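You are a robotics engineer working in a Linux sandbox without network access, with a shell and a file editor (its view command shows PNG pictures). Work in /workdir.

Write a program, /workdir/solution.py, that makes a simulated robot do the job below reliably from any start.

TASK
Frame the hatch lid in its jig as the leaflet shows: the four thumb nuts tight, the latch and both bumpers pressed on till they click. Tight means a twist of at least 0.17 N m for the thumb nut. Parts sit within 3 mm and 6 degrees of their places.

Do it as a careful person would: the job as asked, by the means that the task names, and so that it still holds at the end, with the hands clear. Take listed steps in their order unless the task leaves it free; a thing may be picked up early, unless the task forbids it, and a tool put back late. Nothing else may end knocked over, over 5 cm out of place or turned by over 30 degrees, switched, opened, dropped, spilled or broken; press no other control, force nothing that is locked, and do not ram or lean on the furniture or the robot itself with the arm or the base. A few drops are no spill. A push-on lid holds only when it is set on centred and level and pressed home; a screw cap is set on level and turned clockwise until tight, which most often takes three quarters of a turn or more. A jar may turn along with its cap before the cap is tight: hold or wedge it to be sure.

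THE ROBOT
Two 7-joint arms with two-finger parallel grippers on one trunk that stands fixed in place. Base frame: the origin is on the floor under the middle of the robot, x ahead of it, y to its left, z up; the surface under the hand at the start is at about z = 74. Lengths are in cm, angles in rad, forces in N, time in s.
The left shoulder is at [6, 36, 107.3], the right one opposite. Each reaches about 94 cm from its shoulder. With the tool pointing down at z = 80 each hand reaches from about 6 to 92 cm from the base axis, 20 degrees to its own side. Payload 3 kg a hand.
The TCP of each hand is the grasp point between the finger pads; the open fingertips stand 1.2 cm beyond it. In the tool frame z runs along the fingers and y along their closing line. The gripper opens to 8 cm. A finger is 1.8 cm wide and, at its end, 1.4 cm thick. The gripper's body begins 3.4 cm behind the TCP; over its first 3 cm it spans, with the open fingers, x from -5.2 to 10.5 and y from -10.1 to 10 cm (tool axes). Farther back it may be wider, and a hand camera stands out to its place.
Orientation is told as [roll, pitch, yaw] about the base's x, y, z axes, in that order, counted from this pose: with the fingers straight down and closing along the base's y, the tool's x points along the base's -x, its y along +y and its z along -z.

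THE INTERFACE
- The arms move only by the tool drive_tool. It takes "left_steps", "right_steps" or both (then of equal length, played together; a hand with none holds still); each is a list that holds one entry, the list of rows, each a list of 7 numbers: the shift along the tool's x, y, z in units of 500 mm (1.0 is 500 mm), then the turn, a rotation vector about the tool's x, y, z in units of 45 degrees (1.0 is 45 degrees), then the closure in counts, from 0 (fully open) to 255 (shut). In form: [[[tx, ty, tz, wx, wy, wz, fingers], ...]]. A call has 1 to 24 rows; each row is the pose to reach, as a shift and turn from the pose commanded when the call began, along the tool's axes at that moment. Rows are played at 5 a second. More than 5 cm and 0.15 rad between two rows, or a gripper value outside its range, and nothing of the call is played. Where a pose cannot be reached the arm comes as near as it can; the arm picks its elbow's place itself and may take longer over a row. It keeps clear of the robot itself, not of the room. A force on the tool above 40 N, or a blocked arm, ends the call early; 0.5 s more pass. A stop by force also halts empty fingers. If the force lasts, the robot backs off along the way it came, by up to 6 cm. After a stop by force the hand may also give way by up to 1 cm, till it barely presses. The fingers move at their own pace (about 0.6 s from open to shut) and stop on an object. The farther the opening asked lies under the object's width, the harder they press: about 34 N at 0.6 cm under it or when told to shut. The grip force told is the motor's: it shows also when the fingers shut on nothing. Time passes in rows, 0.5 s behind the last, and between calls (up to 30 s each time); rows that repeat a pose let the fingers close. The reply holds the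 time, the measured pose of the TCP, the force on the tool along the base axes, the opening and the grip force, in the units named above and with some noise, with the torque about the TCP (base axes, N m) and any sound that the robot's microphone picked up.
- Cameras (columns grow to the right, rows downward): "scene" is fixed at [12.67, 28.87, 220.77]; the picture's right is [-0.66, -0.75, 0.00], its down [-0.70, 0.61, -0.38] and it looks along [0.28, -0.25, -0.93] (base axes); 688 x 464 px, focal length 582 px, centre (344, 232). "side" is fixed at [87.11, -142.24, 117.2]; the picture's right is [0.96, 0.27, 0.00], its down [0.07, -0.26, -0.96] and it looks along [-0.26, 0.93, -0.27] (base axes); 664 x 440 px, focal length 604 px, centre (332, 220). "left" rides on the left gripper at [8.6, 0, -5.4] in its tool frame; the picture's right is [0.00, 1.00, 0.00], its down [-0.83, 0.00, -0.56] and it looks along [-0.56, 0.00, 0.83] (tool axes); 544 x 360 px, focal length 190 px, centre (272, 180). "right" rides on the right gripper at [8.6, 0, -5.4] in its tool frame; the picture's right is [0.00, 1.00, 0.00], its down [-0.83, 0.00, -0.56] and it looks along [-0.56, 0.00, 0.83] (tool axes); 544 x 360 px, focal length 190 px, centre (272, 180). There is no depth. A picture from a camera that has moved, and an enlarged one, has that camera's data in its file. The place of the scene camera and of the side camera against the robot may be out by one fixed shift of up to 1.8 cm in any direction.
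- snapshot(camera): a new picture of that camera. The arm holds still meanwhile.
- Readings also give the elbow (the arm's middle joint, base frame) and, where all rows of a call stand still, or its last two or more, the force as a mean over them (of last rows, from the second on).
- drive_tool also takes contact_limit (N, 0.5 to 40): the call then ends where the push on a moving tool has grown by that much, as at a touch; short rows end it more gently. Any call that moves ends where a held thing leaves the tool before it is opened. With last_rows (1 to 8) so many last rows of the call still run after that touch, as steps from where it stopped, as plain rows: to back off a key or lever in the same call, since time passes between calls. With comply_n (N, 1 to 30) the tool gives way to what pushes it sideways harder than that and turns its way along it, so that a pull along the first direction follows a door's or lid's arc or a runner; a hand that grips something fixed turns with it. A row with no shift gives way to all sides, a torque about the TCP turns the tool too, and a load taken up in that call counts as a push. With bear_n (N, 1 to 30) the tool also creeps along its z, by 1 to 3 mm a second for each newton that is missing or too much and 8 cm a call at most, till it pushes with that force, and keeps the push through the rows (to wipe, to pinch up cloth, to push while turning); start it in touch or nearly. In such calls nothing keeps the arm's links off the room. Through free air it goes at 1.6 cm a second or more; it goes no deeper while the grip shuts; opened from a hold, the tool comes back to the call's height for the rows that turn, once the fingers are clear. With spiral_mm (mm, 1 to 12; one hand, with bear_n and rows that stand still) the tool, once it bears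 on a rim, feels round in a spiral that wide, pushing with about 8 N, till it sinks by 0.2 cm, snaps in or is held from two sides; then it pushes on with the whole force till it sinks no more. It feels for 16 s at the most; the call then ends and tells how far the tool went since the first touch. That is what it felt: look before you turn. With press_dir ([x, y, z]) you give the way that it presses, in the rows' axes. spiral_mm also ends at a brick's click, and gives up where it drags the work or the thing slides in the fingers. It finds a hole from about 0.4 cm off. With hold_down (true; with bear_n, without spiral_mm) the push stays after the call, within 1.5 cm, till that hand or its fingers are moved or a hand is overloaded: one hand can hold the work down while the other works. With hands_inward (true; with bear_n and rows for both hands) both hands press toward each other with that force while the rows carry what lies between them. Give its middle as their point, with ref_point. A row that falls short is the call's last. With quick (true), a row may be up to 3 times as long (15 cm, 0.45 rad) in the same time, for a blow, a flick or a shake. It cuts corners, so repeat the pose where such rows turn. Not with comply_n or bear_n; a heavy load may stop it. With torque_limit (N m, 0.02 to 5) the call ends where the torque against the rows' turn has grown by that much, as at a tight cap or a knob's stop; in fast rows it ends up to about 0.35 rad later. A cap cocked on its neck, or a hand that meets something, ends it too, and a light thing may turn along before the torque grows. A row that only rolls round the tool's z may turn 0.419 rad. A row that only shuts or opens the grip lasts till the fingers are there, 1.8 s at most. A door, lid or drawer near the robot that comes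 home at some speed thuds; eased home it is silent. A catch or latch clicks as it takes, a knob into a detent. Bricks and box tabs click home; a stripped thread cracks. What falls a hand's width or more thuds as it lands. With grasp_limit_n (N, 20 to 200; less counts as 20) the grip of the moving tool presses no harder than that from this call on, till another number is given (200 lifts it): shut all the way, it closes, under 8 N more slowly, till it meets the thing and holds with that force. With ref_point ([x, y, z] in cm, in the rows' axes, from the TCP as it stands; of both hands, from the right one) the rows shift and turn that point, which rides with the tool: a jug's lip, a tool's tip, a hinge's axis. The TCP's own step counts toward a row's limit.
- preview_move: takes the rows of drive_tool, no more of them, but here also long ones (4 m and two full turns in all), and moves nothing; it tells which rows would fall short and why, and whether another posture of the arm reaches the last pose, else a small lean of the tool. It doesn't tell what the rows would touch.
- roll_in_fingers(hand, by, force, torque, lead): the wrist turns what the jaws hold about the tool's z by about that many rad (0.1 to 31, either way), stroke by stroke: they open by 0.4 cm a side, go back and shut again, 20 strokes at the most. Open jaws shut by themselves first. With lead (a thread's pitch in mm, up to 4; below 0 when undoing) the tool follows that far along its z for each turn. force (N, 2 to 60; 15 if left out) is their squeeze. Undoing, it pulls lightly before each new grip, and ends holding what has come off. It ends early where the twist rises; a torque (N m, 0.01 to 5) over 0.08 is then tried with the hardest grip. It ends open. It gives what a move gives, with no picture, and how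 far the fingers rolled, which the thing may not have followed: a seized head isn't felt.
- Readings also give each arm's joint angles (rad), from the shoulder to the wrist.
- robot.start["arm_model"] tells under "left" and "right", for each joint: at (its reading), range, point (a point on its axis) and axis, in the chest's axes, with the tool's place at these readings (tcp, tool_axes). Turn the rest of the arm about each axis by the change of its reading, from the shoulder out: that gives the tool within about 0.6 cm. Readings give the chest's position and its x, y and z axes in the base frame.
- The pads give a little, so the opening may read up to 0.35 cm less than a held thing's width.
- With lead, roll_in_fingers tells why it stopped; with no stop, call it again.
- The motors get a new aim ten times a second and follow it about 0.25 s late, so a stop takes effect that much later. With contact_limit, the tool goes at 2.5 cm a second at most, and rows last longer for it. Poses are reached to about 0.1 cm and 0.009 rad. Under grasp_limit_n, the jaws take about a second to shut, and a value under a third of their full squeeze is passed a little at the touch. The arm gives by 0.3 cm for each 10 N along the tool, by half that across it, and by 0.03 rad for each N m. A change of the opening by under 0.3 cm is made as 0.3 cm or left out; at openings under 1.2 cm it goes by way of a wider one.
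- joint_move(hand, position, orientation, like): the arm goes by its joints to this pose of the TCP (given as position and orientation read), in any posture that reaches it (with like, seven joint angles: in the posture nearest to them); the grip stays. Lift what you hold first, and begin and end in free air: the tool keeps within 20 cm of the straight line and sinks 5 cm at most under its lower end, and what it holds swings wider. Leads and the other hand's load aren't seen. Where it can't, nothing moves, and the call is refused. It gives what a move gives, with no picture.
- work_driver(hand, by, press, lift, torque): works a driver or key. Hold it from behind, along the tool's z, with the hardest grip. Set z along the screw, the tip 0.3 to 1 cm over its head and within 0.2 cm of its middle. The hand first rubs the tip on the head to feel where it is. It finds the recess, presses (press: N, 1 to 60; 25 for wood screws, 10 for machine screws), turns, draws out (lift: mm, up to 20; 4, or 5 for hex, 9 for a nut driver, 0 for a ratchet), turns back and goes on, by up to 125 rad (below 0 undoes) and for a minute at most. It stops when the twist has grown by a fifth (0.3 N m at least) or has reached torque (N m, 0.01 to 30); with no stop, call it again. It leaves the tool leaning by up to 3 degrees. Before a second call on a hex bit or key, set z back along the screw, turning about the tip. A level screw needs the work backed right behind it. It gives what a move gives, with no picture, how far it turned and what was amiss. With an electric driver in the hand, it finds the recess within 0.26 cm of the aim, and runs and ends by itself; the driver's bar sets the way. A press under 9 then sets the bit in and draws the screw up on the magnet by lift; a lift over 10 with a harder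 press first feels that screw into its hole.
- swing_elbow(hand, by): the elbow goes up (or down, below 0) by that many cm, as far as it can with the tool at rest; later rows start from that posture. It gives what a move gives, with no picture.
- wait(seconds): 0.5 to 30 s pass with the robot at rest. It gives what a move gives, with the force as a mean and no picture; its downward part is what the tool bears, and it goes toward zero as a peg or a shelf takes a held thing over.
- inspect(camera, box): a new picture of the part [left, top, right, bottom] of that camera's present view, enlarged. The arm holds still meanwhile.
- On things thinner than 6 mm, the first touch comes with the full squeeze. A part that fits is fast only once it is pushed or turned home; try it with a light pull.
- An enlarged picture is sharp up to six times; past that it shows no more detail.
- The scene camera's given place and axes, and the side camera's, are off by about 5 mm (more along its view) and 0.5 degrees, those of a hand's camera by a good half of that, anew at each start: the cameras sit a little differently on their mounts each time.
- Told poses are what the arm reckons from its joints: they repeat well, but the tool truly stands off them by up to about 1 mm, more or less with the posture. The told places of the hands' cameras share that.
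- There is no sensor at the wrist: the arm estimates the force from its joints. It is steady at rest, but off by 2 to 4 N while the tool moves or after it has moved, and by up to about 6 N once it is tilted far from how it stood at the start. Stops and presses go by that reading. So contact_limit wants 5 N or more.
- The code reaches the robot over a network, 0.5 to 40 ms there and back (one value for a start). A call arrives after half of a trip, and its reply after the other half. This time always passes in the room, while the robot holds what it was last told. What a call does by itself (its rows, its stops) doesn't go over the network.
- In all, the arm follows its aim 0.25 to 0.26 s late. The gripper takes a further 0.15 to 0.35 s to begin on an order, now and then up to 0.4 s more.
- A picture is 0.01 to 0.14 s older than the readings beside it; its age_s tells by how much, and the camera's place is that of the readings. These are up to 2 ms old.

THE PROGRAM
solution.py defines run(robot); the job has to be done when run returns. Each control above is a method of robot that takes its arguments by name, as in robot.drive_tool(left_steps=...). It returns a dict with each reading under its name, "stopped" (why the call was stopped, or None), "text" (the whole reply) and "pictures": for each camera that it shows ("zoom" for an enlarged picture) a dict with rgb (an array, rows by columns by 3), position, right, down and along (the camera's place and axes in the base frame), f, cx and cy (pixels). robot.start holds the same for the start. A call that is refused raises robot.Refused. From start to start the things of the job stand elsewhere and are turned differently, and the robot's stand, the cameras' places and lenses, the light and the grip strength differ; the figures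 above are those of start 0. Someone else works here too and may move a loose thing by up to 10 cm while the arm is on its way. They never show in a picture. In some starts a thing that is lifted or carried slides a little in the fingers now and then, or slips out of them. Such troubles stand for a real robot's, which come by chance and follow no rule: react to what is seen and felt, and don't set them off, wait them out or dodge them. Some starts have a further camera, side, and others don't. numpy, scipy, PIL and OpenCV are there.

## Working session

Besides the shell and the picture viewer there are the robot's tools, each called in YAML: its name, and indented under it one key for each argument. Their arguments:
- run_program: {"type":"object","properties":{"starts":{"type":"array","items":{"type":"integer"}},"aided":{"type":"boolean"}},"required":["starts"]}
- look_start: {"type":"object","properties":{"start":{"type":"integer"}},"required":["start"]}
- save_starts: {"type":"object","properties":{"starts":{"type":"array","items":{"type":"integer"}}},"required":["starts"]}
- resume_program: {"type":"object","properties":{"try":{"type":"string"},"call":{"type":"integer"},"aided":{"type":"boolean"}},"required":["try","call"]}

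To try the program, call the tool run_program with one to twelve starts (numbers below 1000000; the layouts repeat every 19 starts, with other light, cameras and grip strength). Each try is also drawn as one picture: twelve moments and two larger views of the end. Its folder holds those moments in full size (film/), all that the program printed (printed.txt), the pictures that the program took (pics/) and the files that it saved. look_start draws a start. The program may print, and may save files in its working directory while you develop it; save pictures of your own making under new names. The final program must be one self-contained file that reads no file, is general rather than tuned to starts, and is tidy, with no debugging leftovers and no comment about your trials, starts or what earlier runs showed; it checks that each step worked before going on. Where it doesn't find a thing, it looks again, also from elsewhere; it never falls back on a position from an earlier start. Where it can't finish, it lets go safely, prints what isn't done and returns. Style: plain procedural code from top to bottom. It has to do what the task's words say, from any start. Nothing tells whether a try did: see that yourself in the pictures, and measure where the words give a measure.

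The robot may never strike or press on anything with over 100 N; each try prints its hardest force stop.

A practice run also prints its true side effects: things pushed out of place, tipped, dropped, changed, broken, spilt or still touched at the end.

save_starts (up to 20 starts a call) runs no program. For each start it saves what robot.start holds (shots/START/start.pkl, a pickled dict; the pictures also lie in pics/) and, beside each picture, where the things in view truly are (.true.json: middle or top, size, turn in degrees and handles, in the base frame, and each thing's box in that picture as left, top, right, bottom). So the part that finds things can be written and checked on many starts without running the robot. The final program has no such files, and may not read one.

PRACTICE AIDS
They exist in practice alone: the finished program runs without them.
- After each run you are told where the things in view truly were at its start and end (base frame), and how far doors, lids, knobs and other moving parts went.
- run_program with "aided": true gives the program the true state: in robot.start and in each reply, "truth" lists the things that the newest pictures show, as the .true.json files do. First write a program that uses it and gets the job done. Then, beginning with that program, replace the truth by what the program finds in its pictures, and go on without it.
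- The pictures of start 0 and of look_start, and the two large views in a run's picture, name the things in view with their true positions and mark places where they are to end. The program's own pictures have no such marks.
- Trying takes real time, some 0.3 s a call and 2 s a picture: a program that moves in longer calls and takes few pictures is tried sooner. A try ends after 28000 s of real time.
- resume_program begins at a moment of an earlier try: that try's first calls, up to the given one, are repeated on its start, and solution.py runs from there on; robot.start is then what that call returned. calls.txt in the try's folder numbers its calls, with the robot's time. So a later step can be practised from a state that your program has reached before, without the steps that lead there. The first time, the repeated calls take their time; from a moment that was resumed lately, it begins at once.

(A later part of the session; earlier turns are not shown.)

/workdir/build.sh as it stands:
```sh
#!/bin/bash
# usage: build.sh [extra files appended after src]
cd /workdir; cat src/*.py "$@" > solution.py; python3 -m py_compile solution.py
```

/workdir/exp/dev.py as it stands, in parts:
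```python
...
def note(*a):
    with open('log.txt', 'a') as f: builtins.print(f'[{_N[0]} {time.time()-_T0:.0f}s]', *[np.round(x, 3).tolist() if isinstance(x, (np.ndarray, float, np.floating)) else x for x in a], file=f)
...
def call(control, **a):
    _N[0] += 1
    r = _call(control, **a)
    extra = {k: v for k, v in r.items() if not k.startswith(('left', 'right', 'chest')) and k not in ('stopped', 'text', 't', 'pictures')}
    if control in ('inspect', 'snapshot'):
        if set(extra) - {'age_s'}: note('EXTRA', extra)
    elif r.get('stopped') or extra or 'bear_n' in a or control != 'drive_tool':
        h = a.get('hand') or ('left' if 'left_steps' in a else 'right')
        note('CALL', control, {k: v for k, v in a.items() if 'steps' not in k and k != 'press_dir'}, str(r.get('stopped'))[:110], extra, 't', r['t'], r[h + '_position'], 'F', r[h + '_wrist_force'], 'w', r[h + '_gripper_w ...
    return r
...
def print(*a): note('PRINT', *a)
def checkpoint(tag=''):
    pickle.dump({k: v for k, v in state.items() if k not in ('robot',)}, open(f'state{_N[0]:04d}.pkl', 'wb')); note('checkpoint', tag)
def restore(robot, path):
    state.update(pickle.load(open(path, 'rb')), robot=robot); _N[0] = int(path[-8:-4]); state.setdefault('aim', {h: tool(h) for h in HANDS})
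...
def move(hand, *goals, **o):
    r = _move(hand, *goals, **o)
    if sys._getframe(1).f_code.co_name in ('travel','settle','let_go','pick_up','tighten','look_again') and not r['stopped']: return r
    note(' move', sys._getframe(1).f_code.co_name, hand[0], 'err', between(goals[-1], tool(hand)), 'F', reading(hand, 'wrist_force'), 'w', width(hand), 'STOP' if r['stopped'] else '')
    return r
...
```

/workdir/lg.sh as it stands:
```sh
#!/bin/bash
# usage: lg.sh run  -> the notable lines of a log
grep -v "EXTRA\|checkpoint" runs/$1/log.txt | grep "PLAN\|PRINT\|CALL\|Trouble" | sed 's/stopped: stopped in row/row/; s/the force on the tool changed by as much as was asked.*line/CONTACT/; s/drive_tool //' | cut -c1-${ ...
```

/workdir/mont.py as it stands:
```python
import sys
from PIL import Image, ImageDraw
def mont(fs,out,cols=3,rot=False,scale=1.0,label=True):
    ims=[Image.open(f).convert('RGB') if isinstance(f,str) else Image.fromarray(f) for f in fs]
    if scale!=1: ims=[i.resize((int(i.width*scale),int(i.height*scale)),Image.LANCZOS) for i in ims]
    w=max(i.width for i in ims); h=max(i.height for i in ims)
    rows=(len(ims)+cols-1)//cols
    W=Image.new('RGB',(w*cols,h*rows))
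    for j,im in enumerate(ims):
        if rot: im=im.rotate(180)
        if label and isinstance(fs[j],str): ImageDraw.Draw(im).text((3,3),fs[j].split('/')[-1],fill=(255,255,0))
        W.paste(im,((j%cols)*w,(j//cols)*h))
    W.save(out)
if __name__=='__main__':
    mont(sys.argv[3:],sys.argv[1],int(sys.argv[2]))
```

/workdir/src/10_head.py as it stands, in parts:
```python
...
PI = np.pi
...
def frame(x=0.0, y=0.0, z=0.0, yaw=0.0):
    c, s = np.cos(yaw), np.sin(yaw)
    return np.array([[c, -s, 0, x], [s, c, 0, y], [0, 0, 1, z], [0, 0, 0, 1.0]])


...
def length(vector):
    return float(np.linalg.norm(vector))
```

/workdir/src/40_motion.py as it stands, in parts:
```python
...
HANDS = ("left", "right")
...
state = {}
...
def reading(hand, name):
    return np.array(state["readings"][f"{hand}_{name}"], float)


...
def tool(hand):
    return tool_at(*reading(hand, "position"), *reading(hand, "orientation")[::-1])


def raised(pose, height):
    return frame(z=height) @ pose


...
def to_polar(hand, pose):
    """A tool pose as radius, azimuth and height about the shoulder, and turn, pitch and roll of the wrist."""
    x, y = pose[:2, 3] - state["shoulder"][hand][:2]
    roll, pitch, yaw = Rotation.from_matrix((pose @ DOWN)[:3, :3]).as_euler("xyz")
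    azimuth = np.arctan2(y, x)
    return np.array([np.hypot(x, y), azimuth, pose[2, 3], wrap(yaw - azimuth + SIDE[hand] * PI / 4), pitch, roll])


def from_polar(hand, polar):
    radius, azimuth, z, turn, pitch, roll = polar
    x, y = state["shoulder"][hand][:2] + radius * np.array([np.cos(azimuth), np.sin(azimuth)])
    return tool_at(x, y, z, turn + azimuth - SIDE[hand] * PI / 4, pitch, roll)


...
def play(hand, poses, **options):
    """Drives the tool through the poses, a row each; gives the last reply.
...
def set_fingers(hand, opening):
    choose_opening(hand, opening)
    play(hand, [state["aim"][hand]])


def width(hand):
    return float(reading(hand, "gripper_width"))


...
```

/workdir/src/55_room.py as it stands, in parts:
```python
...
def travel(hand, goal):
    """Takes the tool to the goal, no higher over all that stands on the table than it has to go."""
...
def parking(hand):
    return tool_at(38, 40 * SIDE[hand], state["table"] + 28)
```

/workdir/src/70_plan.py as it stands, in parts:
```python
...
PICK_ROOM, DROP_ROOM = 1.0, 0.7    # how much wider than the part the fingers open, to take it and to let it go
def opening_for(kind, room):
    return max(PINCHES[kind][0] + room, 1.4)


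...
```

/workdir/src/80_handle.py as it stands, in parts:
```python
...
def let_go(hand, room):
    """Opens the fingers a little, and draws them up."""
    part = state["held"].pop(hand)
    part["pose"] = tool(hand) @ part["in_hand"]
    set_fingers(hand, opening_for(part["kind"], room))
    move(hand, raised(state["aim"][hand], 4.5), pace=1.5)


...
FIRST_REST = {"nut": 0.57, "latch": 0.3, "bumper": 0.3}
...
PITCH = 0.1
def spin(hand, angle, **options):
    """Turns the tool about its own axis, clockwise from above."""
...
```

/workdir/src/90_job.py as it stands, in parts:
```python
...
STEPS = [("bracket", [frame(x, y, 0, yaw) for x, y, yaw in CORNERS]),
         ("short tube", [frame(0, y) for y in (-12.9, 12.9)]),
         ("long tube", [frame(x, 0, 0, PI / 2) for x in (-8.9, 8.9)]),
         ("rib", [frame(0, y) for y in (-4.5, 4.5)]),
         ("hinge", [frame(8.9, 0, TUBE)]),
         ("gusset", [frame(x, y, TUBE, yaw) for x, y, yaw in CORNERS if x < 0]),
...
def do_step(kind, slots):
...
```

View /workdir/runs/015_start20/film.png

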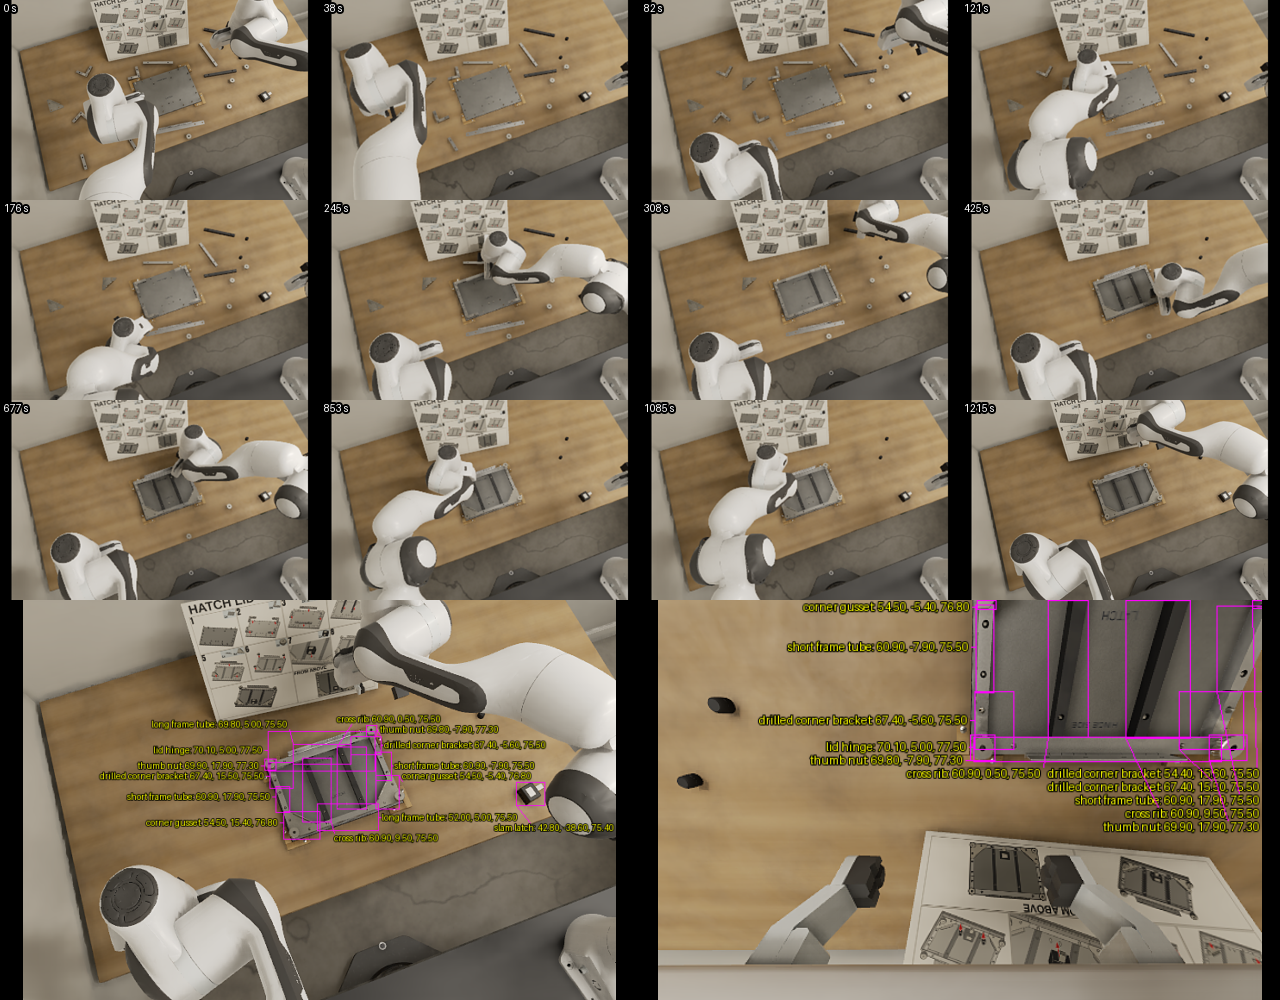

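```bash
cd /workdir && sed -i "s/if set(extra) - {'age_s'}: note('EXTRA', extra)/pass/" exp/dev.py; for s in 21 22 23; do echo == $s; ./lg.sh 015_start$s 250 | grep -v "PLAN bracket\|PLAN short"; done
```

```text
== 21
[124 136s] PRINT the bracket is not where it was
[170 172s] CALL {'contact_limit': 9} stopped in row 7 (left hand): CONTACT, as far along as the tool got"} t 186.3 [77.46, -7.95, 79.03] F [1.0, -0.9, -0.1] w 1.17
[171 179s] CALL {'bear_n': 10, 'spiral_mm': 2} stopped in row 3 (left hand): it sank and bears again, or is held from two sides; the commanded pose is now th {'the left tool went since the first touch': [0.01, 0.1, -1.83], 'stopped in row 3 (left han
[211 211s] CALL {'contact_limit': 9} stopped in row 6 (right hand): CONTACT, as far along as the tool got"} t 232.6 [70.22, -7.98, 77.45] F [0.3, -0.3, 1.3] w 1.22
[212 222s] CALL {'bear_n': 10, 'spiral_mm': 2} stopped in row 3 (right hand): it sank and bears again, or is held from two sides; the commanded pose is now t {'the right tool went since the first touch': [-0.33, -0.08, -1.19], 'stopped in row 3 (righ
[217 225s] PLAN long tube right [75.8, -19.2, -3.1] grip [0.0, 0.0, 1.5, 3.14, 0.0, -0.0] to [62.2, 5.0, -1.6] True
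[245 243s] PLAN long tube right [64.0, -27.3, 0.0] grip [0.0, 0.0, 1.5, 3.14, 0.0, 3.14] to [70.3, 2.0, 1.6] False
[261 255s] PLAN long tube left [70.4, 2.0, 1.6] grip [2.13, -0.0, 1.61, 3.14, 0.14, -0.0] to [80.0, 5.0, 1.6] True
[286 271s] PLAN rib right [70.0, -33.1, 0.3] grip [0.0, 0.0, 1.5, 3.14, 0.0, 3.14] to [71.1, 0.5, 0.0] True
    raise Trouble(f"no way was found to carry a {kind}")
<run_path>.Trouble: no way was found to carry a rib
== 22
[116 130s] CALL {'contact_limit': 9} stopped in row 15 (left hand): CONTACT, as far along as the tool got"} t 125.7 [57.12, 20.69, 76.39] F [0.0, -0.8, 0.4] w 1.17
[170 175s] CALL {'contact_limit': 9} stopped in row 6 (left hand): CONTACT, as far along as the tool got"} t 187.9 [64.93, 22.84, 77.48] F [-1.7, 0.2, 0.8] w 1.22
[171 182s] CALL {'bear_n': 10, 'spiral_mm': 2} stopped in row 3 (left hand): it sank and bears again, or is held from two sides; the commanded pose is now th {'the left tool went since the first touch': [-0.09, -0.1, -1.1], 'stopped in row 3 (left ha
[196 202s] PLAN long tube left [64.4, -11.6, 0.4] grip [0.0, 0.0, 1.5, 3.14, 0.0, -0.0] to [74.9, 10.0, 1.6] True
[226 222s] PLAN long tube left [82.4, 10.3, 1.9] grip [0.25, -0.0, 1.7, 3.14, 0.28, -0.0] to [57.1, 10.0, 1.6] True
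[251 236s] PLAN rib right [79.5, -33.2, 2.7] grip [0.0, 0.0, 1.5, 3.14, 0.0, -0.0] to [66.0, 5.5, -0.0] True
[278 257s] PLAN rib right [60.0, -34.1, 0.3] grip [0.0, 0.0, 1.5, 3.14, 0.0, 3.14] to [66.0, 14.5, -0.0] True
[303 274s] PLAN hinge left [48.4, 11.4, 0.2] grip [1.05, 0.0, 2.2, 3.14, 0.0, 1.57] to [74.9, 10.0, -0.0] True
[334 295s] PLAN gusset left [68.6, 33.3, 0.1] grip [2.93, 2.93, 1.65, 3.14, 0.0, 2.36] to [57.1, 22.9, -1.6] True
[363 313s] PLAN gusset left [77.8, 62.9, -2.7] grip [2.93, 2.93, 1.65, 3.14, 0.0, -0.79] to [57.1, -2.9, -0.0] True
[389 335s] PLAN nut right [63.4, -41.1, -0.0] grip [0.0, 0.0, 1.85, 3.14, 0.0, 1.96] to [57.1, -2.9, 2.0] True
[456 713s] CALL roll_in_fingers {'hand': 'right', 'by': 14.0, 'lead': 1.0, 'force': 30, 'torque': 0.35} None {'fingers rolled': 13.265, 'strokes': 5} t 525.8 [57.24, -2.94, 77.92] F [-0.5, -0.7, 4.2] w 5.73
[457 894s] CALL roll_in_fingers {'hand': 'right', 'by': 14.0, 'lead': 1.0, 'force': 30, 'torque': 0.35} None {'fingers rolled': 12.566, 'strokes': 6} t 588.3 [57.14, -2.98, 77.86] F [-0.1, -2.0, 2.8] w 3.63
[458 1018s] CALL roll_in_fingers {'hand': 'right', 'by': 14.0, 'lead': 1.0, 'force': 30, 'torque': 0.35} the twist at the wrist rose to the torque asked for {'fingers rolled': 3.787, 'strokes': 5} t 634.7 [57.22, -2.83, 77.87] F [-0.3, -0.6, 3.8] w 3
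[461 1020s] PLAN nut right [49.7, -23.4, -0.0] grip [0.0, 0.0, 1.85, 3.14, 0.0, 2.75] to [74.9, -2.9, 2.7] True
[473 1042s] CALL {'contact_limit': 9} stopped in row 6 (right hand): CONTACT, as far along as the tool got"} t 652.1 [75.01, -2.85, 78.8] F [0.1, -0.4, 2.1] w 2.3
[513 1334s] CALL roll_in_fingers {'hand': 'right', 'by': 14.0, 'lead': 1.0, 'force': 30, 'torque': 0.35} None {'fingers rolled': 13.998, 'strokes': 6} t 769.5 [74.89, -2.98, 78.04] F [1.3, -1.5, 2.7] w 3.63
[514 1495s] CALL roll_in_fingers {'hand': 'right', 'by': 14.0, 'lead': 1.0, 'force': 30, 'torque': 0.35} None {'fingers rolled': 10.14, 'strokes': 7} t 834.0 [74.86, -3.01, 77.97] F [1.3, -1.8, 2.7] w 3.73
[515 1632s] CALL roll_in_fingers {'hand': 'right', 'by': 14.0, 'lead': 1.0, 'force': 30, 'torque': 0.35} None {'fingers rolled': 13.998, 'strokes': 6} t 891.1 [74.89, -3.12, 77.96] F [1.0, -1.2, 3.1] w 3.68
[516 1793s] CALL roll_in_fingers {'hand': 'right', 'by': 14.0, 'lead': 1.0, 'force': 30, 'torque': 0.35} None {'fingers rolled': 13.998, 'strokes': 6} t 958.6 [74.84, -3.02, 78.03] F [0.3, 0.1, 1.6] w 3.75
[517 1794s] PRINT a nut did not come tight
[523 1798s] PLAN nut right [69.5, -45.1, 0.0] grip [0.0, 0.0, 1.85, 3.14, 0.0, 2.75] to [74.9, -2.9, 2.7] True
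[532 1810s] PRINT the nut was not made out in the fingers
[540 1818s] PLAN nut right [79.8, -14.3, -0.0] grip [0.0, 0.0, 1.85, 3.14, 0.0, 2.75] to [74.9, -2.9, 2.7] True
[559 1868s] CALL {'contact_limit': 9} stopped in row 4 (right hand): CONTACT, as far along as the tool got"} t 1005.7 [75.03, -2.85, 79.42] F [0.0, -0.2, 4.4] w 2.3
[560 1940s] CALL {'bear_n': 10, 'spiral_mm': 2} None {'the right tool went since the first touch': [0.02, -0.22, 0.0]} t 1022.8 [75.07, -3.09, 79.42] F [2.6, 3.0, 8.2] w 2.3
[570 1964s] CALL {} stopped in row 1 (right hand): the force on the tool passed its limit at 42 N (the readings are from after the {'stops so far': '1, the hardest at 42 N', 'stopped in row 1 (right hand)': 'the force on the tool passed its limit at 
[571 1967s] CALL {} None {'stops so far': '1, the hardest at 42 N'} t 1029.2 [75.05, -2.72, 79.45] F [-0.6, 0.8, 12.2] w 2.3
[572 1969s] CALL {} None {'stops so far': '1, the hardest at 42 N'} t 1029.9 [75.04, -2.72, 79.44] F [2.1, 1.0, 18.4] w 2.3
[573 1975s] CALL {'contact_limit': 9} stopped in row 5 (right hand): CONTACT, as far along as the tool got"} t 1031.5 [74.89, -2.76, 79.44] F [1.2, -0.2, 4.1] w 2.3
[574 2040s] CALL {'bear_n': 10, 'spiral_mm': 2} None {'the right tool went since the first touch': [0.13, 0.22, 0.0], 'stops so far': '1, the hardest at 42 N'} t 1048.6 [74.98, -2.59, 79.43] F [-2.1, -1.0, 8.6] w 2.3
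[575 2043s] CALL {} None {'stops so far': '1, the hardest at 42 N'} t 1049.3 [74.83, -2.7, 79.44] F [4.6, 1.4, 8.3] w 2.3
[579 2048s] CALL {} None {'stops so far': '1, the hardest at 42 N'} t 1050.5 [74.83, -2.7, 79.43] F [1.3, 0.6, 14.6] w 2.3
[580 2051s] CALL {} None {'stops so far': '1, the hardest at 42 N'} t 1051.2 [74.83, -2.71, 79.43] F [-1.8, 0.3, 22.9] w 2.3
[581 2054s] CALL {} None {'stops so far': '1, the hardest at 42 N'} t 1052.0 [74.83, -2.71, 79.43] F [-5.7, -0.3, 32.9] w 2.3
[582 2058s] CALL {} stopped in row 1 (right hand): the force on the tool passed its limit at 43 N (the readings are from after the {'stops so far': '2, the hardest at 43 N', 'stopped in row 1 (right hand)': 'the force on the tool passed its limit at 
[583 2060s] CALL {} None {'stops so far': '2, the hardest at 43 N'} t 1053.7 [74.93, -2.75, 79.42] F [-0.9, -3.6, 14.6] w 2.3
[584 2063s] CALL {} None {'stops so far': '2, the hardest at 43 N'} t 1054.5 [74.93, -2.74, 79.42] F [-1.8, -4.9, 21.7] w 2.3
[585 2066s] CALL {} None {'stops so far': '2, the hardest at 43 N'} t 1055.2 [74.92, -2.73, 79.42] F [-3.0, -4.6, 29.3] w 2.3
[586 2068s] CALL {} None {'stops so far': '2, the hardest at 43 N'} t 1055.9 [74.94, -2.73, 79.42] F [-3.8, -5.6, 38.5] w 2.3
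[587 2072s] CALL {'contact_limit': 9} stopped in row 3 (right hand): the force on the tool passed its limit at 43 N (the readings are from after the {'stops so far': '3, the hardest at 43 N', 'stopped in row 3 (right hand)': 'the force on the tool pa
[588 2138s] CALL {'bear_n': 10, 'spiral_mm': 2} None {'the right tool went since the first touch': [0.08, -0.01, 0.0], 'stops so far': '3, the hardest at 43 N'} t 1073.7 [75.13, -2.82, 79.46] F [0.5, 1.1, 10.2] w 2.3
[588 2138s] PRINT the nut did not go on its pins
[589 2142s] CALL {} None {'stops so far': '3, the hardest at 43 N'} t 1075.6 [75.13, -2.85, 79.42] F [1.8, -0.5, 2.3] w 3.5
[590 2143s] CALL {} None {'stops so far': '3, the hardest at 43 N'} t 1077.2 [75.05, -2.91, 83.62] F [-0.1, 0.5, 1.9] w 3.5
[591 2144s] CALL {} None {'stops so far': '3, the hardest at 43 N'} t 1077.9 [75.07, -2.96, 86.68] F [0.4, 1.2, 1.9] w 3.5
[592 2146s] CALL {} None {'stops so far': '3, the hardest at 43 N'} t 1082.4 [73.24, -5.2, 93.0] F [0.3, -0.1, 3.2] w 8.0
[597 2151s] CALL {} None {'stops so far': '3, the hardest at 43 N'} t 1087.3 [38.02, -40.06, 101.93] F [1.1, 0.6, 2.1] w 8.0
[598 2152s] CALL {} None {'stops so far': '3, the hardest at 43 N'} t 1090.2 [67.17, 17.92, 99.1] F [-0.3, -0.7, -0.1] w 8.0
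[603 2159s] CALL {} None {'stops so far': '3, the hardest at 43 N'} t 1094.9 [68.46, 18.0, 97.27] F [0.2, -0.2, 1.1] w 8.0
[610 2167s] CALL {} None {'stops so far': '3, the hardest at 43 N'} t 1101.6 [68.5, 53.06, 97.33] F [1.3, -0.5, 0.7] w 8.0
[617 2174s] CALL {} None {'stops so far': '3, the hardest at 43 N'} t 1105.4 [67.2, 53.07, 99.06] F [0.3, 0.5, -0.3] w 8.0
[622 2181s] CALL {} None {'stops so far': '3, the hardest at 43 N'} t 1111.2 [38.04, 39.9, 102.02] F [0.4, 0.4, -0.1] w 8.0
[623 2182s] CALL {} None {'stops so far': '3, the hardest at 43 N'} t 1113.6 [67.39, -33.07, 99.13] F [0.4, -1.0, 3.2] w 8.0
[628 2188s] CALL {} None {'stops so far': '3, the hardest at 43 N'} t 1117.6 [68.61, -33.04, 97.31] F [0.1, -0.2, 3.5] w 8.0
[634 2198s] PLAN nut right [76.4, -4.8, 0.0] grip [-0.04, -0.11, 2.08, -3.01, 0.0, -0.39] to [66.0, 10.0, -0.4] False
[635 2206s] CALL {} None {'stops so far': '3, the hardest at 43 N'} t 1131.8 [76.4, -4.93, 80.48] F [0.0, 0.1, 2.6] w 3.47
[636 2206s] PRINT the nut is not where it was
[637 2209s] CALL {} None {'stops so far': '3, the hardest at 43 N'} t 1132.7 [76.4, -5.05, 83.42] F [0.3, 0.7, 2.1] w 3.47
[638 2211s] CALL {} None {'stops so far': '3, the hardest at 43 N'} t 1138.0 [73.9, -7.0, 92.87] F [-0.4, -1.6, 1.9] w 8.0
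[643 2218s] CALL {} None {'stops so far': '3, the hardest at 43 N'} t 1144.3 [38.03, -40.03, 101.93] F [1.3, 0.2, 2.0] w 8.0
[644 2219s] CALL {} None {'stops so far': '3, the hardest at 43 N'} t 1146.8 [67.21, 18.05, 98.98] F [0.3, 0.9, 1.2] w 8.0
[649 2225s] CALL {} None {'stops so far': '3, the hardest at 43 N'} t 1151.2 [68.52, 18.07, 97.18] F [0.3, 0.1, 1.0] w 8.0
[656 2233s] CALL {} None {'stops so far': '3, the hardest at 43 N'} t 1157.9 [68.47, 53.06, 97.16] F [0.9, -1.6, 1.4] w 8.0
[663 2240s] CALL {} None {'stops so far': '3, the hardest at 43 N'} t 1162.9 [67.19, 53.13, 99.03] F [1.4, -0.6, 0.3] w 8.0
[668 2248s] CALL {} None {'stops so far': '3, the hardest at 43 N'} t 1168.9 [38.04, 39.99, 101.89] F [0.4, 0.1, 0.3] w 8.0
[669 2249s] CALL {} None {'stops so far': '3, the hardest at 43 N'} t 1171.2 [67.42, -32.97, 99.04] F [1.5, 0.3, 2.8] w 8.0
[674 2255s] CALL {} None {'stops so far': '3, the hardest at 43 N'} t 1175.7 [68.7, -33.1, 97.19] F [0.7, 1.1, 2.3] w 8.0
[680 2265s] PLAN nut right [76.4, -4.8, 0.0] grip [-0.04, -0.11, 2.08, -3.01, 0.0, -0.39] to [66.0, 10.0, -0.4] False
[681 2272s] CALL {} None {'stops so far': '3, the hardest at 43 N'} t 1190.0 [76.41, -4.94, 80.6] F [1.3, 0.1, 3.1] w 3.5
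[682 2273s] PRINT the nut is not where it was
[683 2273s] CALL {} None {'stops so far': '3, the hardest at 43 N'} t 1190.8 [76.4, -4.96, 83.53] F [0.8, -0.4, 2.7] w 3.5
[684 2276s] CALL {} None {'stops so far': '3, the hardest at 43 N'} t 1196.2 [73.89, -7.03, 92.91] F [0.7, -1.6, 1.4] w 8.0
[689 2283s] CALL {} None {'stops so far': '3, the hardest at 43 N'} t 1203.1 [37.99, -40.1, 101.9] F [2.0, -1.1, 2.8] w 8.0
[690 2284s] CALL {} None {'stops so far': '3, the hardest at 43 N'} t 1205.6 [67.28, 18.14, 99.1] F [0.6, -0.2, 0.4] w 8.0
[695 2290s] CALL {} None {'stops so far': '3, the hardest at 43 N'} t 1210.2 [68.58, 18.15, 97.23] F [-0.2, 0.2, 0.8] w 8.0
[702 2299s] CALL {} None {'stops so far': '3, the hardest at 43 N'} t 1216.8 [68.57, 53.14, 97.23] F [0.4, 0.3, 1.0] w 8.0
[709 2306s] CALL {} None {'stops so far': '3, the hardest at 43 N'} t 1221.9 [67.13, 53.07, 98.99] F [-0.1, -1.0, -0.5] w 8.0
[714 2313s] CALL {} None {'stops so far': '3, the hardest at 43 N'} t 1227.9 [38.0, 39.96, 101.95] F [1.5, 0.1, -0.4] w 8.0
[715 2314s] CALL {} None {'stops so far': '3, the hardest at 43 N'} t 1230.3 [67.37, -33.03, 99.06] F [0.6, -1.1, 2.9] w 8.0
[720 2320s] CALL {} None {'stops so far': '3, the hardest at 43 N'} t 1235.0 [68.65, -33.13, 97.3] F [-0.6, -1.9, 2.3] w 8.0
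[727 2326s] CALL {} None {'stops so far': '3, the hardest at 43 N'} t 1239.8 [37.99, -39.99, 101.9] F [1.5, -1.4, 1.9] w 8.0
[728 2328s] CALL {} None {'stops so far': '3, the hardest at 43 N'} t 1242.5 [67.19, 18.06, 98.95] F [0.7, -0.7, 0.6] w 8.0
[733 2334s] CALL {} None {'stops so far': '3, the hardest at 43 N'} t 1247.1 [68.49, 18.11, 97.16] F [-1.2, 0.3, 0.6] w 8.0
[740 2342s] CALL {} None {'stops so far': '3, the hardest at 43 N'} t 1253.8 [68.52, 53.12, 97.21] F [-0.4, -0.5, 0.1] w 8.0
[747 2349s] CALL {} None {'stops so far': '3, the hardest at 43 N'} t 1258.5 [67.18, 53.03, 99.03] F [1.9, -0.6, -0.7] w 8.0
[752 2356s] CALL {} None {'stops so far': '3, the hardest at 43 N'} t 1264.4 [38.09, 40.03, 101.96] F [1.6, 0.1, -0.1] w 8.0
[753 2357s] CALL {} None {'stops so far': '3, the hardest at 43 N'} t 1266.7 [67.38, -33.1, 99.14] F [0.1, 0.1, 2.6] w 8.0
[758 2364s] CALL {} None {'stops so far': '3, the hardest at 43 N'} t 1271.4 [68.67, -33.05, 97.17] F [0.0, -2.1, 0.9] w 8.0
[765 2370s] CALL {} None {'stops so far': '3, the hardest at 43 N'} t 1276.0 [38.02, -40.03, 101.87] F [0.8, 0.2, 1.6] w 8.0
[766 2371s] CALL {} None {'stops so far': '3, the hardest at 43 N'} t 1278.5 [67.24, 18.14, 99.01] F [0.3, 0.2, 0.2] w 8.0
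[771 2376s] CALL {} None {'stops so far': '3, the hardest at 43 N'} t 1282.6 [68.47, 18.1, 97.22] F [-0.1, 0.1, 1.1] w 8.0
[778 2384s] CALL {} None {'stops so far': '3, the hardest at 43 N'} t 1289.2 [68.56, 53.06, 97.18] F [0.0, -0.4, 0.8] w 8.0
[785 2392s] CALL {} None {'stops so far': '3, the hardest at 43 N'} t 1294.3 [67.22, 53.11, 99.1] F [0.1, -0.8, -1.0] w 8.0
[790 2399s] CALL {} None {'stops so far': '3, the hardest at 43 N'} t 1300.2 [38.03, 40.03, 101.86] F [1.4, 0.0, -0.3] w 8.0
[791 2400s] CALL {} None {'stops so far': '3, the hardest at 43 N'} t 1302.7 [67.36, -33.03, 99.09] F [0.9, -0.6, 1.9] w 8.0
[796 2406s] CALL {} None {'stops so far': '3, the hardest at 43 N'} t 1307.5 [68.64, -33.14, 97.34] F [0.2, -0.3, 4.0] w 8.0
[803 2412s] CALL {} None {'stops so far': '3, the hardest at 43 N'} t 1312.4 [38.0, -40.01, 101.92] F [0.5, 1.3, 1.1] w 8.0
[804 2413s] CALL {} None {'stops so far': '3, the hardest at 43 N'} t 1314.9 [67.2, 18.06, 99.05] F [0.5, 0.0, 0.3] w 8.0
[809 2420s] CALL {} None {'stops so far': '3, the hardest at 43 N'} t 1319.7 [68.5, 18.08, 97.21] F [0.8, 0.4, 0.3] w 8.0
[816 2428s] CALL {} None {'stops so far': '3, the hardest at 43 N'} t 1326.6 [68.52, 53.15, 97.23] F [0.4, -0.3, -0.2] w 8.0
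[823 2435s] CALL {} None {'stops so far': '3, the hardest at 43 N'} t 1331.8 [67.17, 53.07, 99.07] F [0.3, -0.6, -0.1] w 8.0
[828 2442s] CALL {} None {'stops so far': '3, the hardest at 43 N'} t 1338.0 [38.02, 39.96, 101.82] F [1.0, -0.4, -0.1] w 8.0
[829 2444s] CALL {} None {'stops so far': '3, the hardest at 43 N'} t 1340.4 [67.39, -33.1, 99.01] F [1.2, -0.8, 3.2] w 8.0
[834 2450s] CALL {} None {'stops so far': '3, the hardest at 43 N'} t 1345.2 [68.63, -33.07, 97.21] F [-0.6, -1.7, 2.9] w 8.0
[841 2456s] CALL {} None {'stops so far': '3, the hardest at 43 N'} t 1350.0 [38.02, -39.95, 101.97] F [0.8, 0.5, 0.7] w 8.0
[842 2457s] CALL {} None {'stops so far': '3, the hardest at 43 N'} t 1352.6 [67.21, 18.06, 99.08] F [-0.4, 0.3, -0.2] w 8.0
[847 2464s] CALL {} None {'stops so far': '3, the hardest at 43 N'} t 1357.3 [68.52, 18.14, 97.29] F [-1.2, 0.3, 0.0] w 8.0
[854 2471s] CALL {} None {'stops so far': '3, the hardest at 43 N'} t 1363.9 [68.46, 53.14, 97.25] F [0.2, -1.5, -0.7] w 8.0
[861 2478s] CALL {} None {'stops so far': '3, the hardest at 43 N'} t 1368.6 [67.22, 53.17, 98.99] F [-0.4, -0.5, -0.6] w 8.0
[866 2486s] CALL {} None {'stops so far': '3, the hardest at 43 N'} t 1374.7 [38.0, 39.92, 101.89] F [0.8, 0.0, 0.3] w 8.0
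[867 2487s] CALL {} None {'stops so far': '3, the hardest at 43 N'} t 1377.2 [67.31, -33.11, 99.07] F [0.8, -1.2, 1.4] w 8.0
[872 2493s] CALL {} None {'stops so far': '3, the hardest at 43 N'} t 1381.9 [68.62, -33.14, 97.24] F [-0.1, -0.8, 1.5] w 8.0
    raise Trouble(f"no way was found to carry a {kind}")
<run_path>.Trouble: no way was found to carry a nut
== 23
[201 199s] PLAN long tube right [69.4, -22.5, 0.3] grip [0.0, 0.0, 1.5, 3.14, 0.0, 3.14] to [69.9, -0.0, 1.6] True
[226 218s] PLAN long tube left [77.3, 3.2, 1.7] grip [4.12, 0.12, 1.76, 3.01, 0.14, 0.0] to [60.3, 0.0, 1.6] False
[240 233s] PLAN long tube left [60.3, 0.0, 1.6] grip [0.0, 0.0, 1.5, 3.14, 0.0, -0.0] to [52.1, 0.0, 1.6] True
[265 248s] PLAN rib right [50.0, -24.6, 2.2] grip [0.0, 0.0, 1.5, 3.14, 0.0, -0.0] to [61.0, -4.5, -0.0] True
[294 269s] PLAN rib right [87.5, -25.6, 2.8] grip [6.47, 0.12, 1.96, -3.01, -0.55, -3.14] to [39.5, 0.0, 1.6] False
[304 274s] PRINT the rib was not made out in the fingers
[312 281s] PLAN rib right [87.8, -24.2, 2.9] grip [6.36, 0.12, 1.92, -3.01, -0.42, -3.14] to [39.5, 0.0, 1.6] False
[322 289s] PRINT the rib was not made out in the fingers
[331 296s] PLAN rib right [88.1, -23.3, 3.0] grip [6.47, 0.0, 1.81, 3.14, -0.55, 3.14] to [61.0, 4.5, 3.1] True
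[353 313s] CALL {'contact_limit': 9} stopped in row 6 (right hand): CONTACT, as far along as the tool got"} t 361.3 [54.71, 4.51, 77.88] F [0.4, 0.1, -0.1] w 1.22
[354 328s] CALL {'bear_n': 10, 'spiral_mm': 2} stopped in row 3 (right hand): it sank and bears again, or is held from two sides; the commanded pose is now t {'the right tool went since the first touch': [0.18, -0.02, 0.11], 'stopped in row 3 (right 
[371 345s] CALL {'contact_limit': 9} stopped in row 4 (right hand): CONTACT, as far along as the tool got"} t 376.9 [53.96, 4.5, 78.0] F [2.3, -0.9, 1.7] w 1.22
[372 384s] CALL {'bear_n': 10, 'spiral_mm': 2} None {'the right tool went since the first touch': [0.96, -0.1, -0.13]} t 394.1 [54.95, 4.39, 77.87] F [-4.1, 0.1, 8.1] w 1.22
[388 405s] CALL {'contact_limit': 9} stopped in row 5 (right hand): CONTACT, as far along as the tool got"} t 402.9 [54.0, 4.48, 77.99] F [2.8, 0.8, 2.4] w 1.22
[389 423s] CALL {'bear_n': 10, 'spiral_mm': 2} stopped in row 3 (right hand): it sank and bears again, or is held from two sides; the commanded pose is now t {'the right tool went since the first touch': [0.7, -0.13, -0.14], 'stopped in row 3 (right 
[389 423s] PRINT the rib did not go on its pins
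    raise Trouble(f"the {kind} step took too many tries")
<run_path>.Trouble: the rib step took too many tries
```

```bash
cd /workdir && python3 - <<'EOF'
s=open('exp/dev.py').read()
s=s.replace("if not k.startswith(('left', 'right', 'chest'))","if not k.startswith(('left', 'right', 'chest', 'stop'))")
s=s.replace("str(r.get('stopped'))[:110]","str(r.get('stopped')).replace('stopped in ', '').replace('the force on the tool changed by as much as was asked', 'CONTACT').split('; the commanded')[0][:110]")
open('exp/dev.py','w').write(s)
EOF
grep -v EXTRA runs/015_start23/log.txt | sed -n '/^\[294 /,/^\[354 /p' | cut -c1-170 | head -30; cd runs/015_start23; python3 ../../mont.py /tmp/m.png 2 f0304_*see_held.jpg f0322_*see_held.jpg; python3 -c "
from PIL import Image; i=Image.open('/tmp/m.png'); print(i.size); i.thumbnail((1400,1000)); i.save('/tmp/m.png')"
```

```text
[294 268s] fit f0294_71_see_seated d [-0.007, 0.051, -0.019, 0.003, 0.007, -0.001] q 0.79 384 5
[294 268s] checkpoint rib
[294 269s] PLAN rib right [87.5, -25.6, 2.8] grip [6.47, 0.12, 1.96, -3.01, -0.55, -3.14] to [39.5, 0.0, 1.6] False
[297 271s] fit f0297_72_see_loose d [0.037, 0.036, 0.017, -0.0, 0.0, -0.001] q 0.95 224 2
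[304 274s] fit f0304_73_see_held d [-0.028, 0.005, 0.273, -0.122, 0.036, 0.006] q 0.15 143 3
[304 274s] fit f0304_74_see_held d [0.037, 0.004, 0.641, -0.138, 0.19, 0.013] q 0.21 118 3
[304 274s] PRINT the rib was not made out in the fingers
[312 281s] checkpoint rib
[312 281s] PLAN rib right [87.8, -24.2, 2.9] grip [6.36, 0.12, 1.92, -3.01, -0.42, -3.14] to [39.5, 0.0, 1.6] False
[316 285s] fit f0316_75_see_loose d [-0.013, 0.03, 0.0, -0.0, 0.0, 0.002] q 0.8 226 2
[322 289s] fit f0322_76_see_held d [0.009, 0.006, 0.261, -0.136, 0.048, 0.003] q 0.16 122 2
[322 289s] fit f0322_77_see_held d [0.045, 0.007, 0.639, -0.127, 0.204, 0.014] q 0.24 113 2
[322 289s] PRINT the rib was not made out in the fingers
[331 295s] checkpoint rib
[331 296s] PLAN rib right [88.1, -23.3, 3.0] grip [6.47, 0.0, 1.81, 3.14, -0.55, 3.14] to [61.0, 4.5, 3.1] True
[335 300s] fit f0335_78_see_loose d [-0.004, 0.049, 0.006, 0.0, 0.0, -0.0] q 0.77 184 2
[342 303s] fit f0342_79_see_held d [-0.081, 0.003, 0.11, 0.0, -0.011, 0.002] q 0.73 145 3
[342 303s] fit f0342_80_see_held d [-0.092, 0.003, 0.123, 0.0, -0.012, 0.002] q 0.73 146 3
[346 309s] fit f0346_81_see_held d [0.167, -0.007, -0.2, -0.0, 0.018, -0.002] q 0.72 145 3
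[346 309s] fit f0346_82_see_held d [0.115, -0.008, -0.134, -0.0, 0.01, -0.002] q 0.72 145 3
[350 310s] fit f0350_83_see_lid d [0.074, 0.025, -0.013, -0.0, -0.0, -0.001] q 0.63 1023 4
[352 311s]  settle 0.019 2
[353 313s] CALL drive_tool {'contact_limit': 9} stopped in row 6 (right hand): the force on the tool changed by as much as was asked; the commanded pose now l {'stopped i
[353 313s]  move thread_on r err [0.633, 0.046, -0.971, 0.002, -0.002, 0.001] F [0.4, 0.1, -0.1] w 1.22 STOP
[354 328s] CALL drive_tool {'bear_n': 10, 'spiral_mm': 2} stopped in row 3 (right hand): it sank and bears again, or is held from two sides; the commanded pose is now t {
(2176, 1440)
```

View /tmp/m.png

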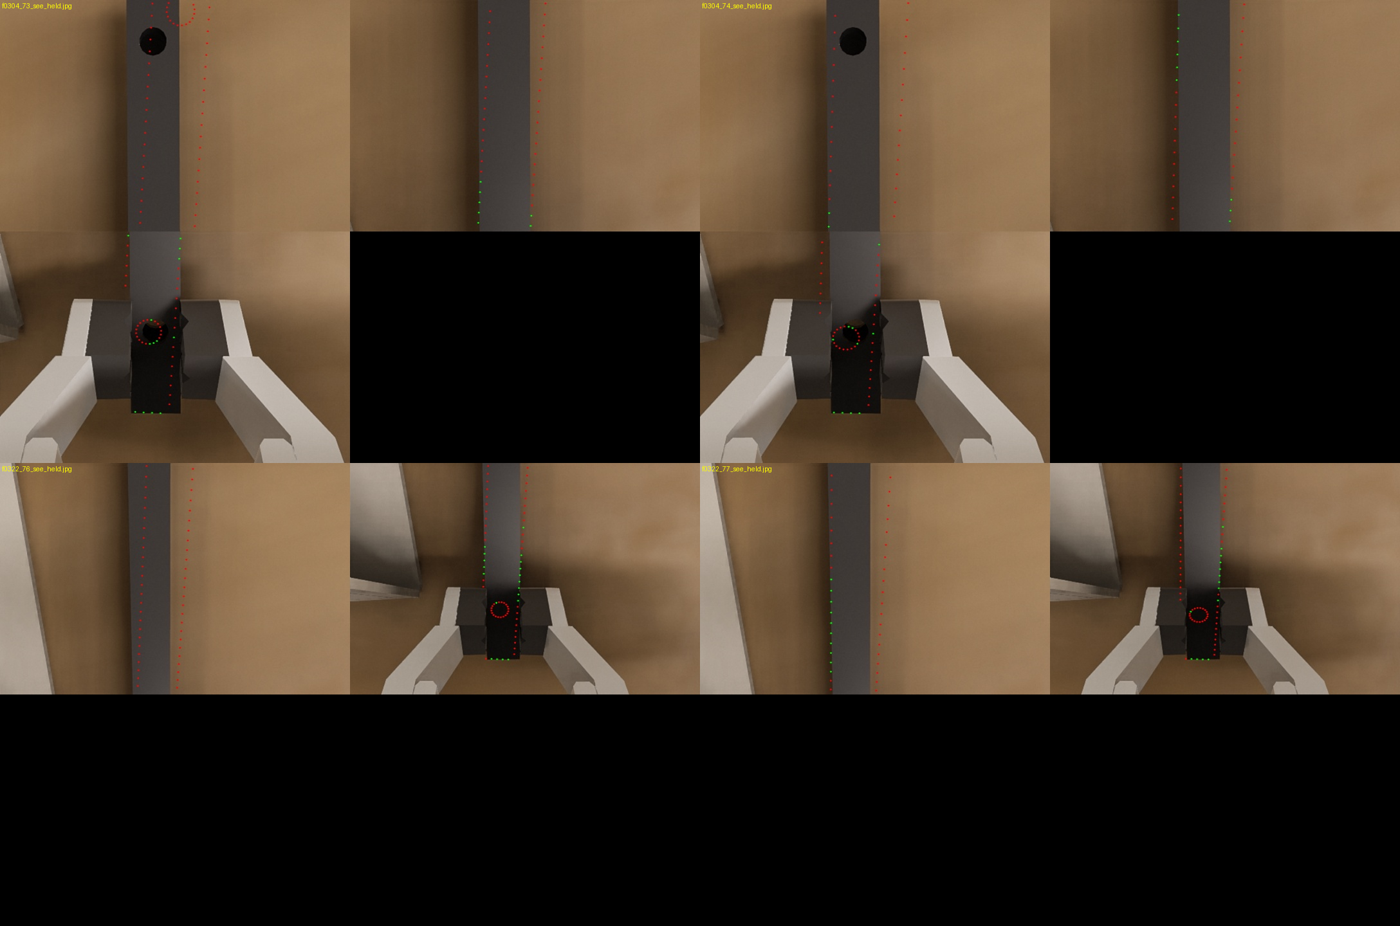

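```bash
cd /workdir && cat > exp/t4.py <<'EOF'
def tz(h): return float(reading(h, 'ft_torque')[2])
def nut_truth(h, home):
    T = call('snapshot', camera=h).get('truth') or []
    T = T['things'] if isinstance(T, dict) else T
    return [(t['centre'][2], t['yaw']) for t in T if 'nut' in t['name'] and length(np.array(t['centre'][:2]) - home[:2, 3]) < 1.5]
def tighten(hand, home):
    part, run = state["held"].pop(hand), 0.0
    radius, azimuth, _, turn, _, _ = to_polar(hand, home)
    while run < 58:
        height = home[2, 3] + max(FIRST_REST["nut"] - PITCH * run / (2 * PI), 0)
        t = []
        if run:
            set_fingers(hand, opening_for("nut", PICK_ROOM)); t.append(tz(hand))
            spin(hand, -4.8); t.append(tz(hand))
            turn = 2.4
        move(hand, from_polar(hand, (radius, azimuth, height - 0.12, turn, 0, 0)), pace=1.0); t.append(tz(hand))
        set_fingers(hand, 0); t.append(tz(hand))
        for _ in range(2):
            angle = turn + 2.4
            turns = np.linspace(0, angle / 2, int(abs(angle) / 0.8) + 2)[1:]
            play(hand, [state["aim"][hand] @ frame(yaw=a) for a in turns]); t.append(tz(hand))
        run += turn + 2.4
        note('STROKE', run, t, 'z', tool(hand)[2, 3] - home[2, 3], 'F', reading(hand, 'wrist_force'), 'grip', reading(hand, 'finger_force'), width(hand), nut_truth(hand, home))
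    set_fingers(hand, opening_for("nut", PICK_ROOM)); note('STROKE open', tz(hand))
    move(hand, raised(state["aim"][hand], 4.5), pace=1.5)
def press_home(hand, home):
    for f in (6, 12, 18, 24, 30):
        reply = play(hand, [state["aim"][hand]] * 4, bear_n=f, press_dir=list(-tool(hand)[2, :3]))
        note('PRESS', f, tool(hand)[2, 3] - home[2, 3], reading(hand, 'wrist_force'), [l for l in reply['text'].split('\n') if not l.startswith(('left', 'right', 'chest'))])
    move(hand, raised(home, 0.1), pace=0.5)
    let_go(hand, DROP_ROOM)
def run(robot):
    restore(robot, '/workdir/runs/015_start22/state0389.pkl')
    state['parts'] = [p for p in state['parts'] if p['kind'] != 'nut' or length(p['pose'][:2, 3] - (49.7, -23.4)) < 1]
    try:
        for kind, slots in STEPS[6:]: do_step(kind, slots[:1] if kind == 'nut' else slots)
        checkpoint('end')
        for hand in HANDS: travel(hand, parking(hand))
        builtins.print('all done')
    except Exception as e:
        note(traceback.format_exc()); builtins.print(repr(e))
EOF
sed -i "s/if not k.startswith(('left', 'right', 'chest', 'stop'))/if not k.startswith(('left', 'right', 'chest', 'stop', 'truth'))/" exp/dev.py; ls runs/015_start22/state03*; ./build.sh exp/dev.py exp/t4.py
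```

```text
runs/015_start22/state0303.pkl
runs/015_start22/state0334.pkl
runs/015_start22/state0363.pkl
runs/015_start22/state0389.pkl
```

resume_program:
  try: "015_start22"
  call: 389
  aided: true

```text
start 22: the program ran to its end; ended at 1031 s after 622 calls; force stops 6, the hardest at 47 N; side effects: none; picture: runs/016_start22/film.png
truly, at the start (base frame, cm): drilled corner bracket middle [50.7, 30.8, 74.6], turned -78.0 degrees; drilled corner bracket middle [82.1, 33.9, 74.6], turned -133.0 degrees; drilled corner bracket middle [60.2, 40.8, 74.6], turned 88.0 degrees; drilled corner bracket middle [68.3, 47.4, 74.6], turned -3.0 degrees; long frame tube middle [64.4, -11.6, 74.6], turned 20.0 degrees; short frame tube middle [60.8, 28.4, 74.6], turned -35.0 degrees; cross rib middle [60.1, -34.1, 74.6], turned 20.0 degrees; corner gusset middle [71.0, 36.0, 74.6], turned 4.0 degrees; long frame tube middle [82.4, 10.3, 74.6], turned 111.0 degrees; short frame tube middle [84.4, 23.3, 74.6], turned 118.0 degrees; cross rib middle [79.5, -33.3, 74.6], turned 154.0 degrees; corner gusset middle [76.6, 59.6, 74.6], turned -156.0 degrees; lid hinge middle [48.6, 11.5, 75.3], turned -79.0 degrees; slam latch middle [64.9, -24.5, 75.4], turned -47.0 degrees; thumb nut middle [69.5, -45.1, 74.9], turned 95.0 degrees; thumb nut middle [49.7, -23.4, 74.9], turned -131.0 degrees
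truly, at the end (base frame, cm): drilled corner bracket middle [72.6, 20.6, 75.5], turned 179.0 degrees; drilled corner bracket middle [59.6, -0.4, 75.5], turned 0.0 degrees; drilled corner bracket middle [72.6, -0.5, 75.5], turned 90.0 degrees; drilled corner bracket middle [59.6, 20.6, 75.5], turned -90.0 degrees; long frame tube middle [75.0, 10.0, 75.5], turned 90.0 degrees; short frame tube middle [66.1, 22.9, 75.5], turned 0.0 degrees; cross rib middle [66.1, 14.6, 75.5], turned 0.0 degrees; corner gusset middle [59.7, 20.5, 76.8], turned -90.0 degrees; long frame tube middle [57.1, 10.1, 75.5], turned 90.0 degrees; short frame tube middle [66.1, -2.8, 75.5], turned 180.0 degrees; cross rib middle [66.0, 5.6, 75.5], turned 0.0 degrees; corner gusset middle [59.7, -0.3, 76.8], turned 0.0 degrees; lid hinge middle [75.2, 10.1, 77.5], turned -90.0 degrees; slam latch middle [59.3, 10.1, 76.4], turned -90.0 degrees; thumb nut middle [69.5, -45.1, 74.9], turned 95.0 degrees; thumb nut middle [57.1, -2.8, 77.3], turned 133.0 degrees
Trouble('the bumper step took too many tries')
```

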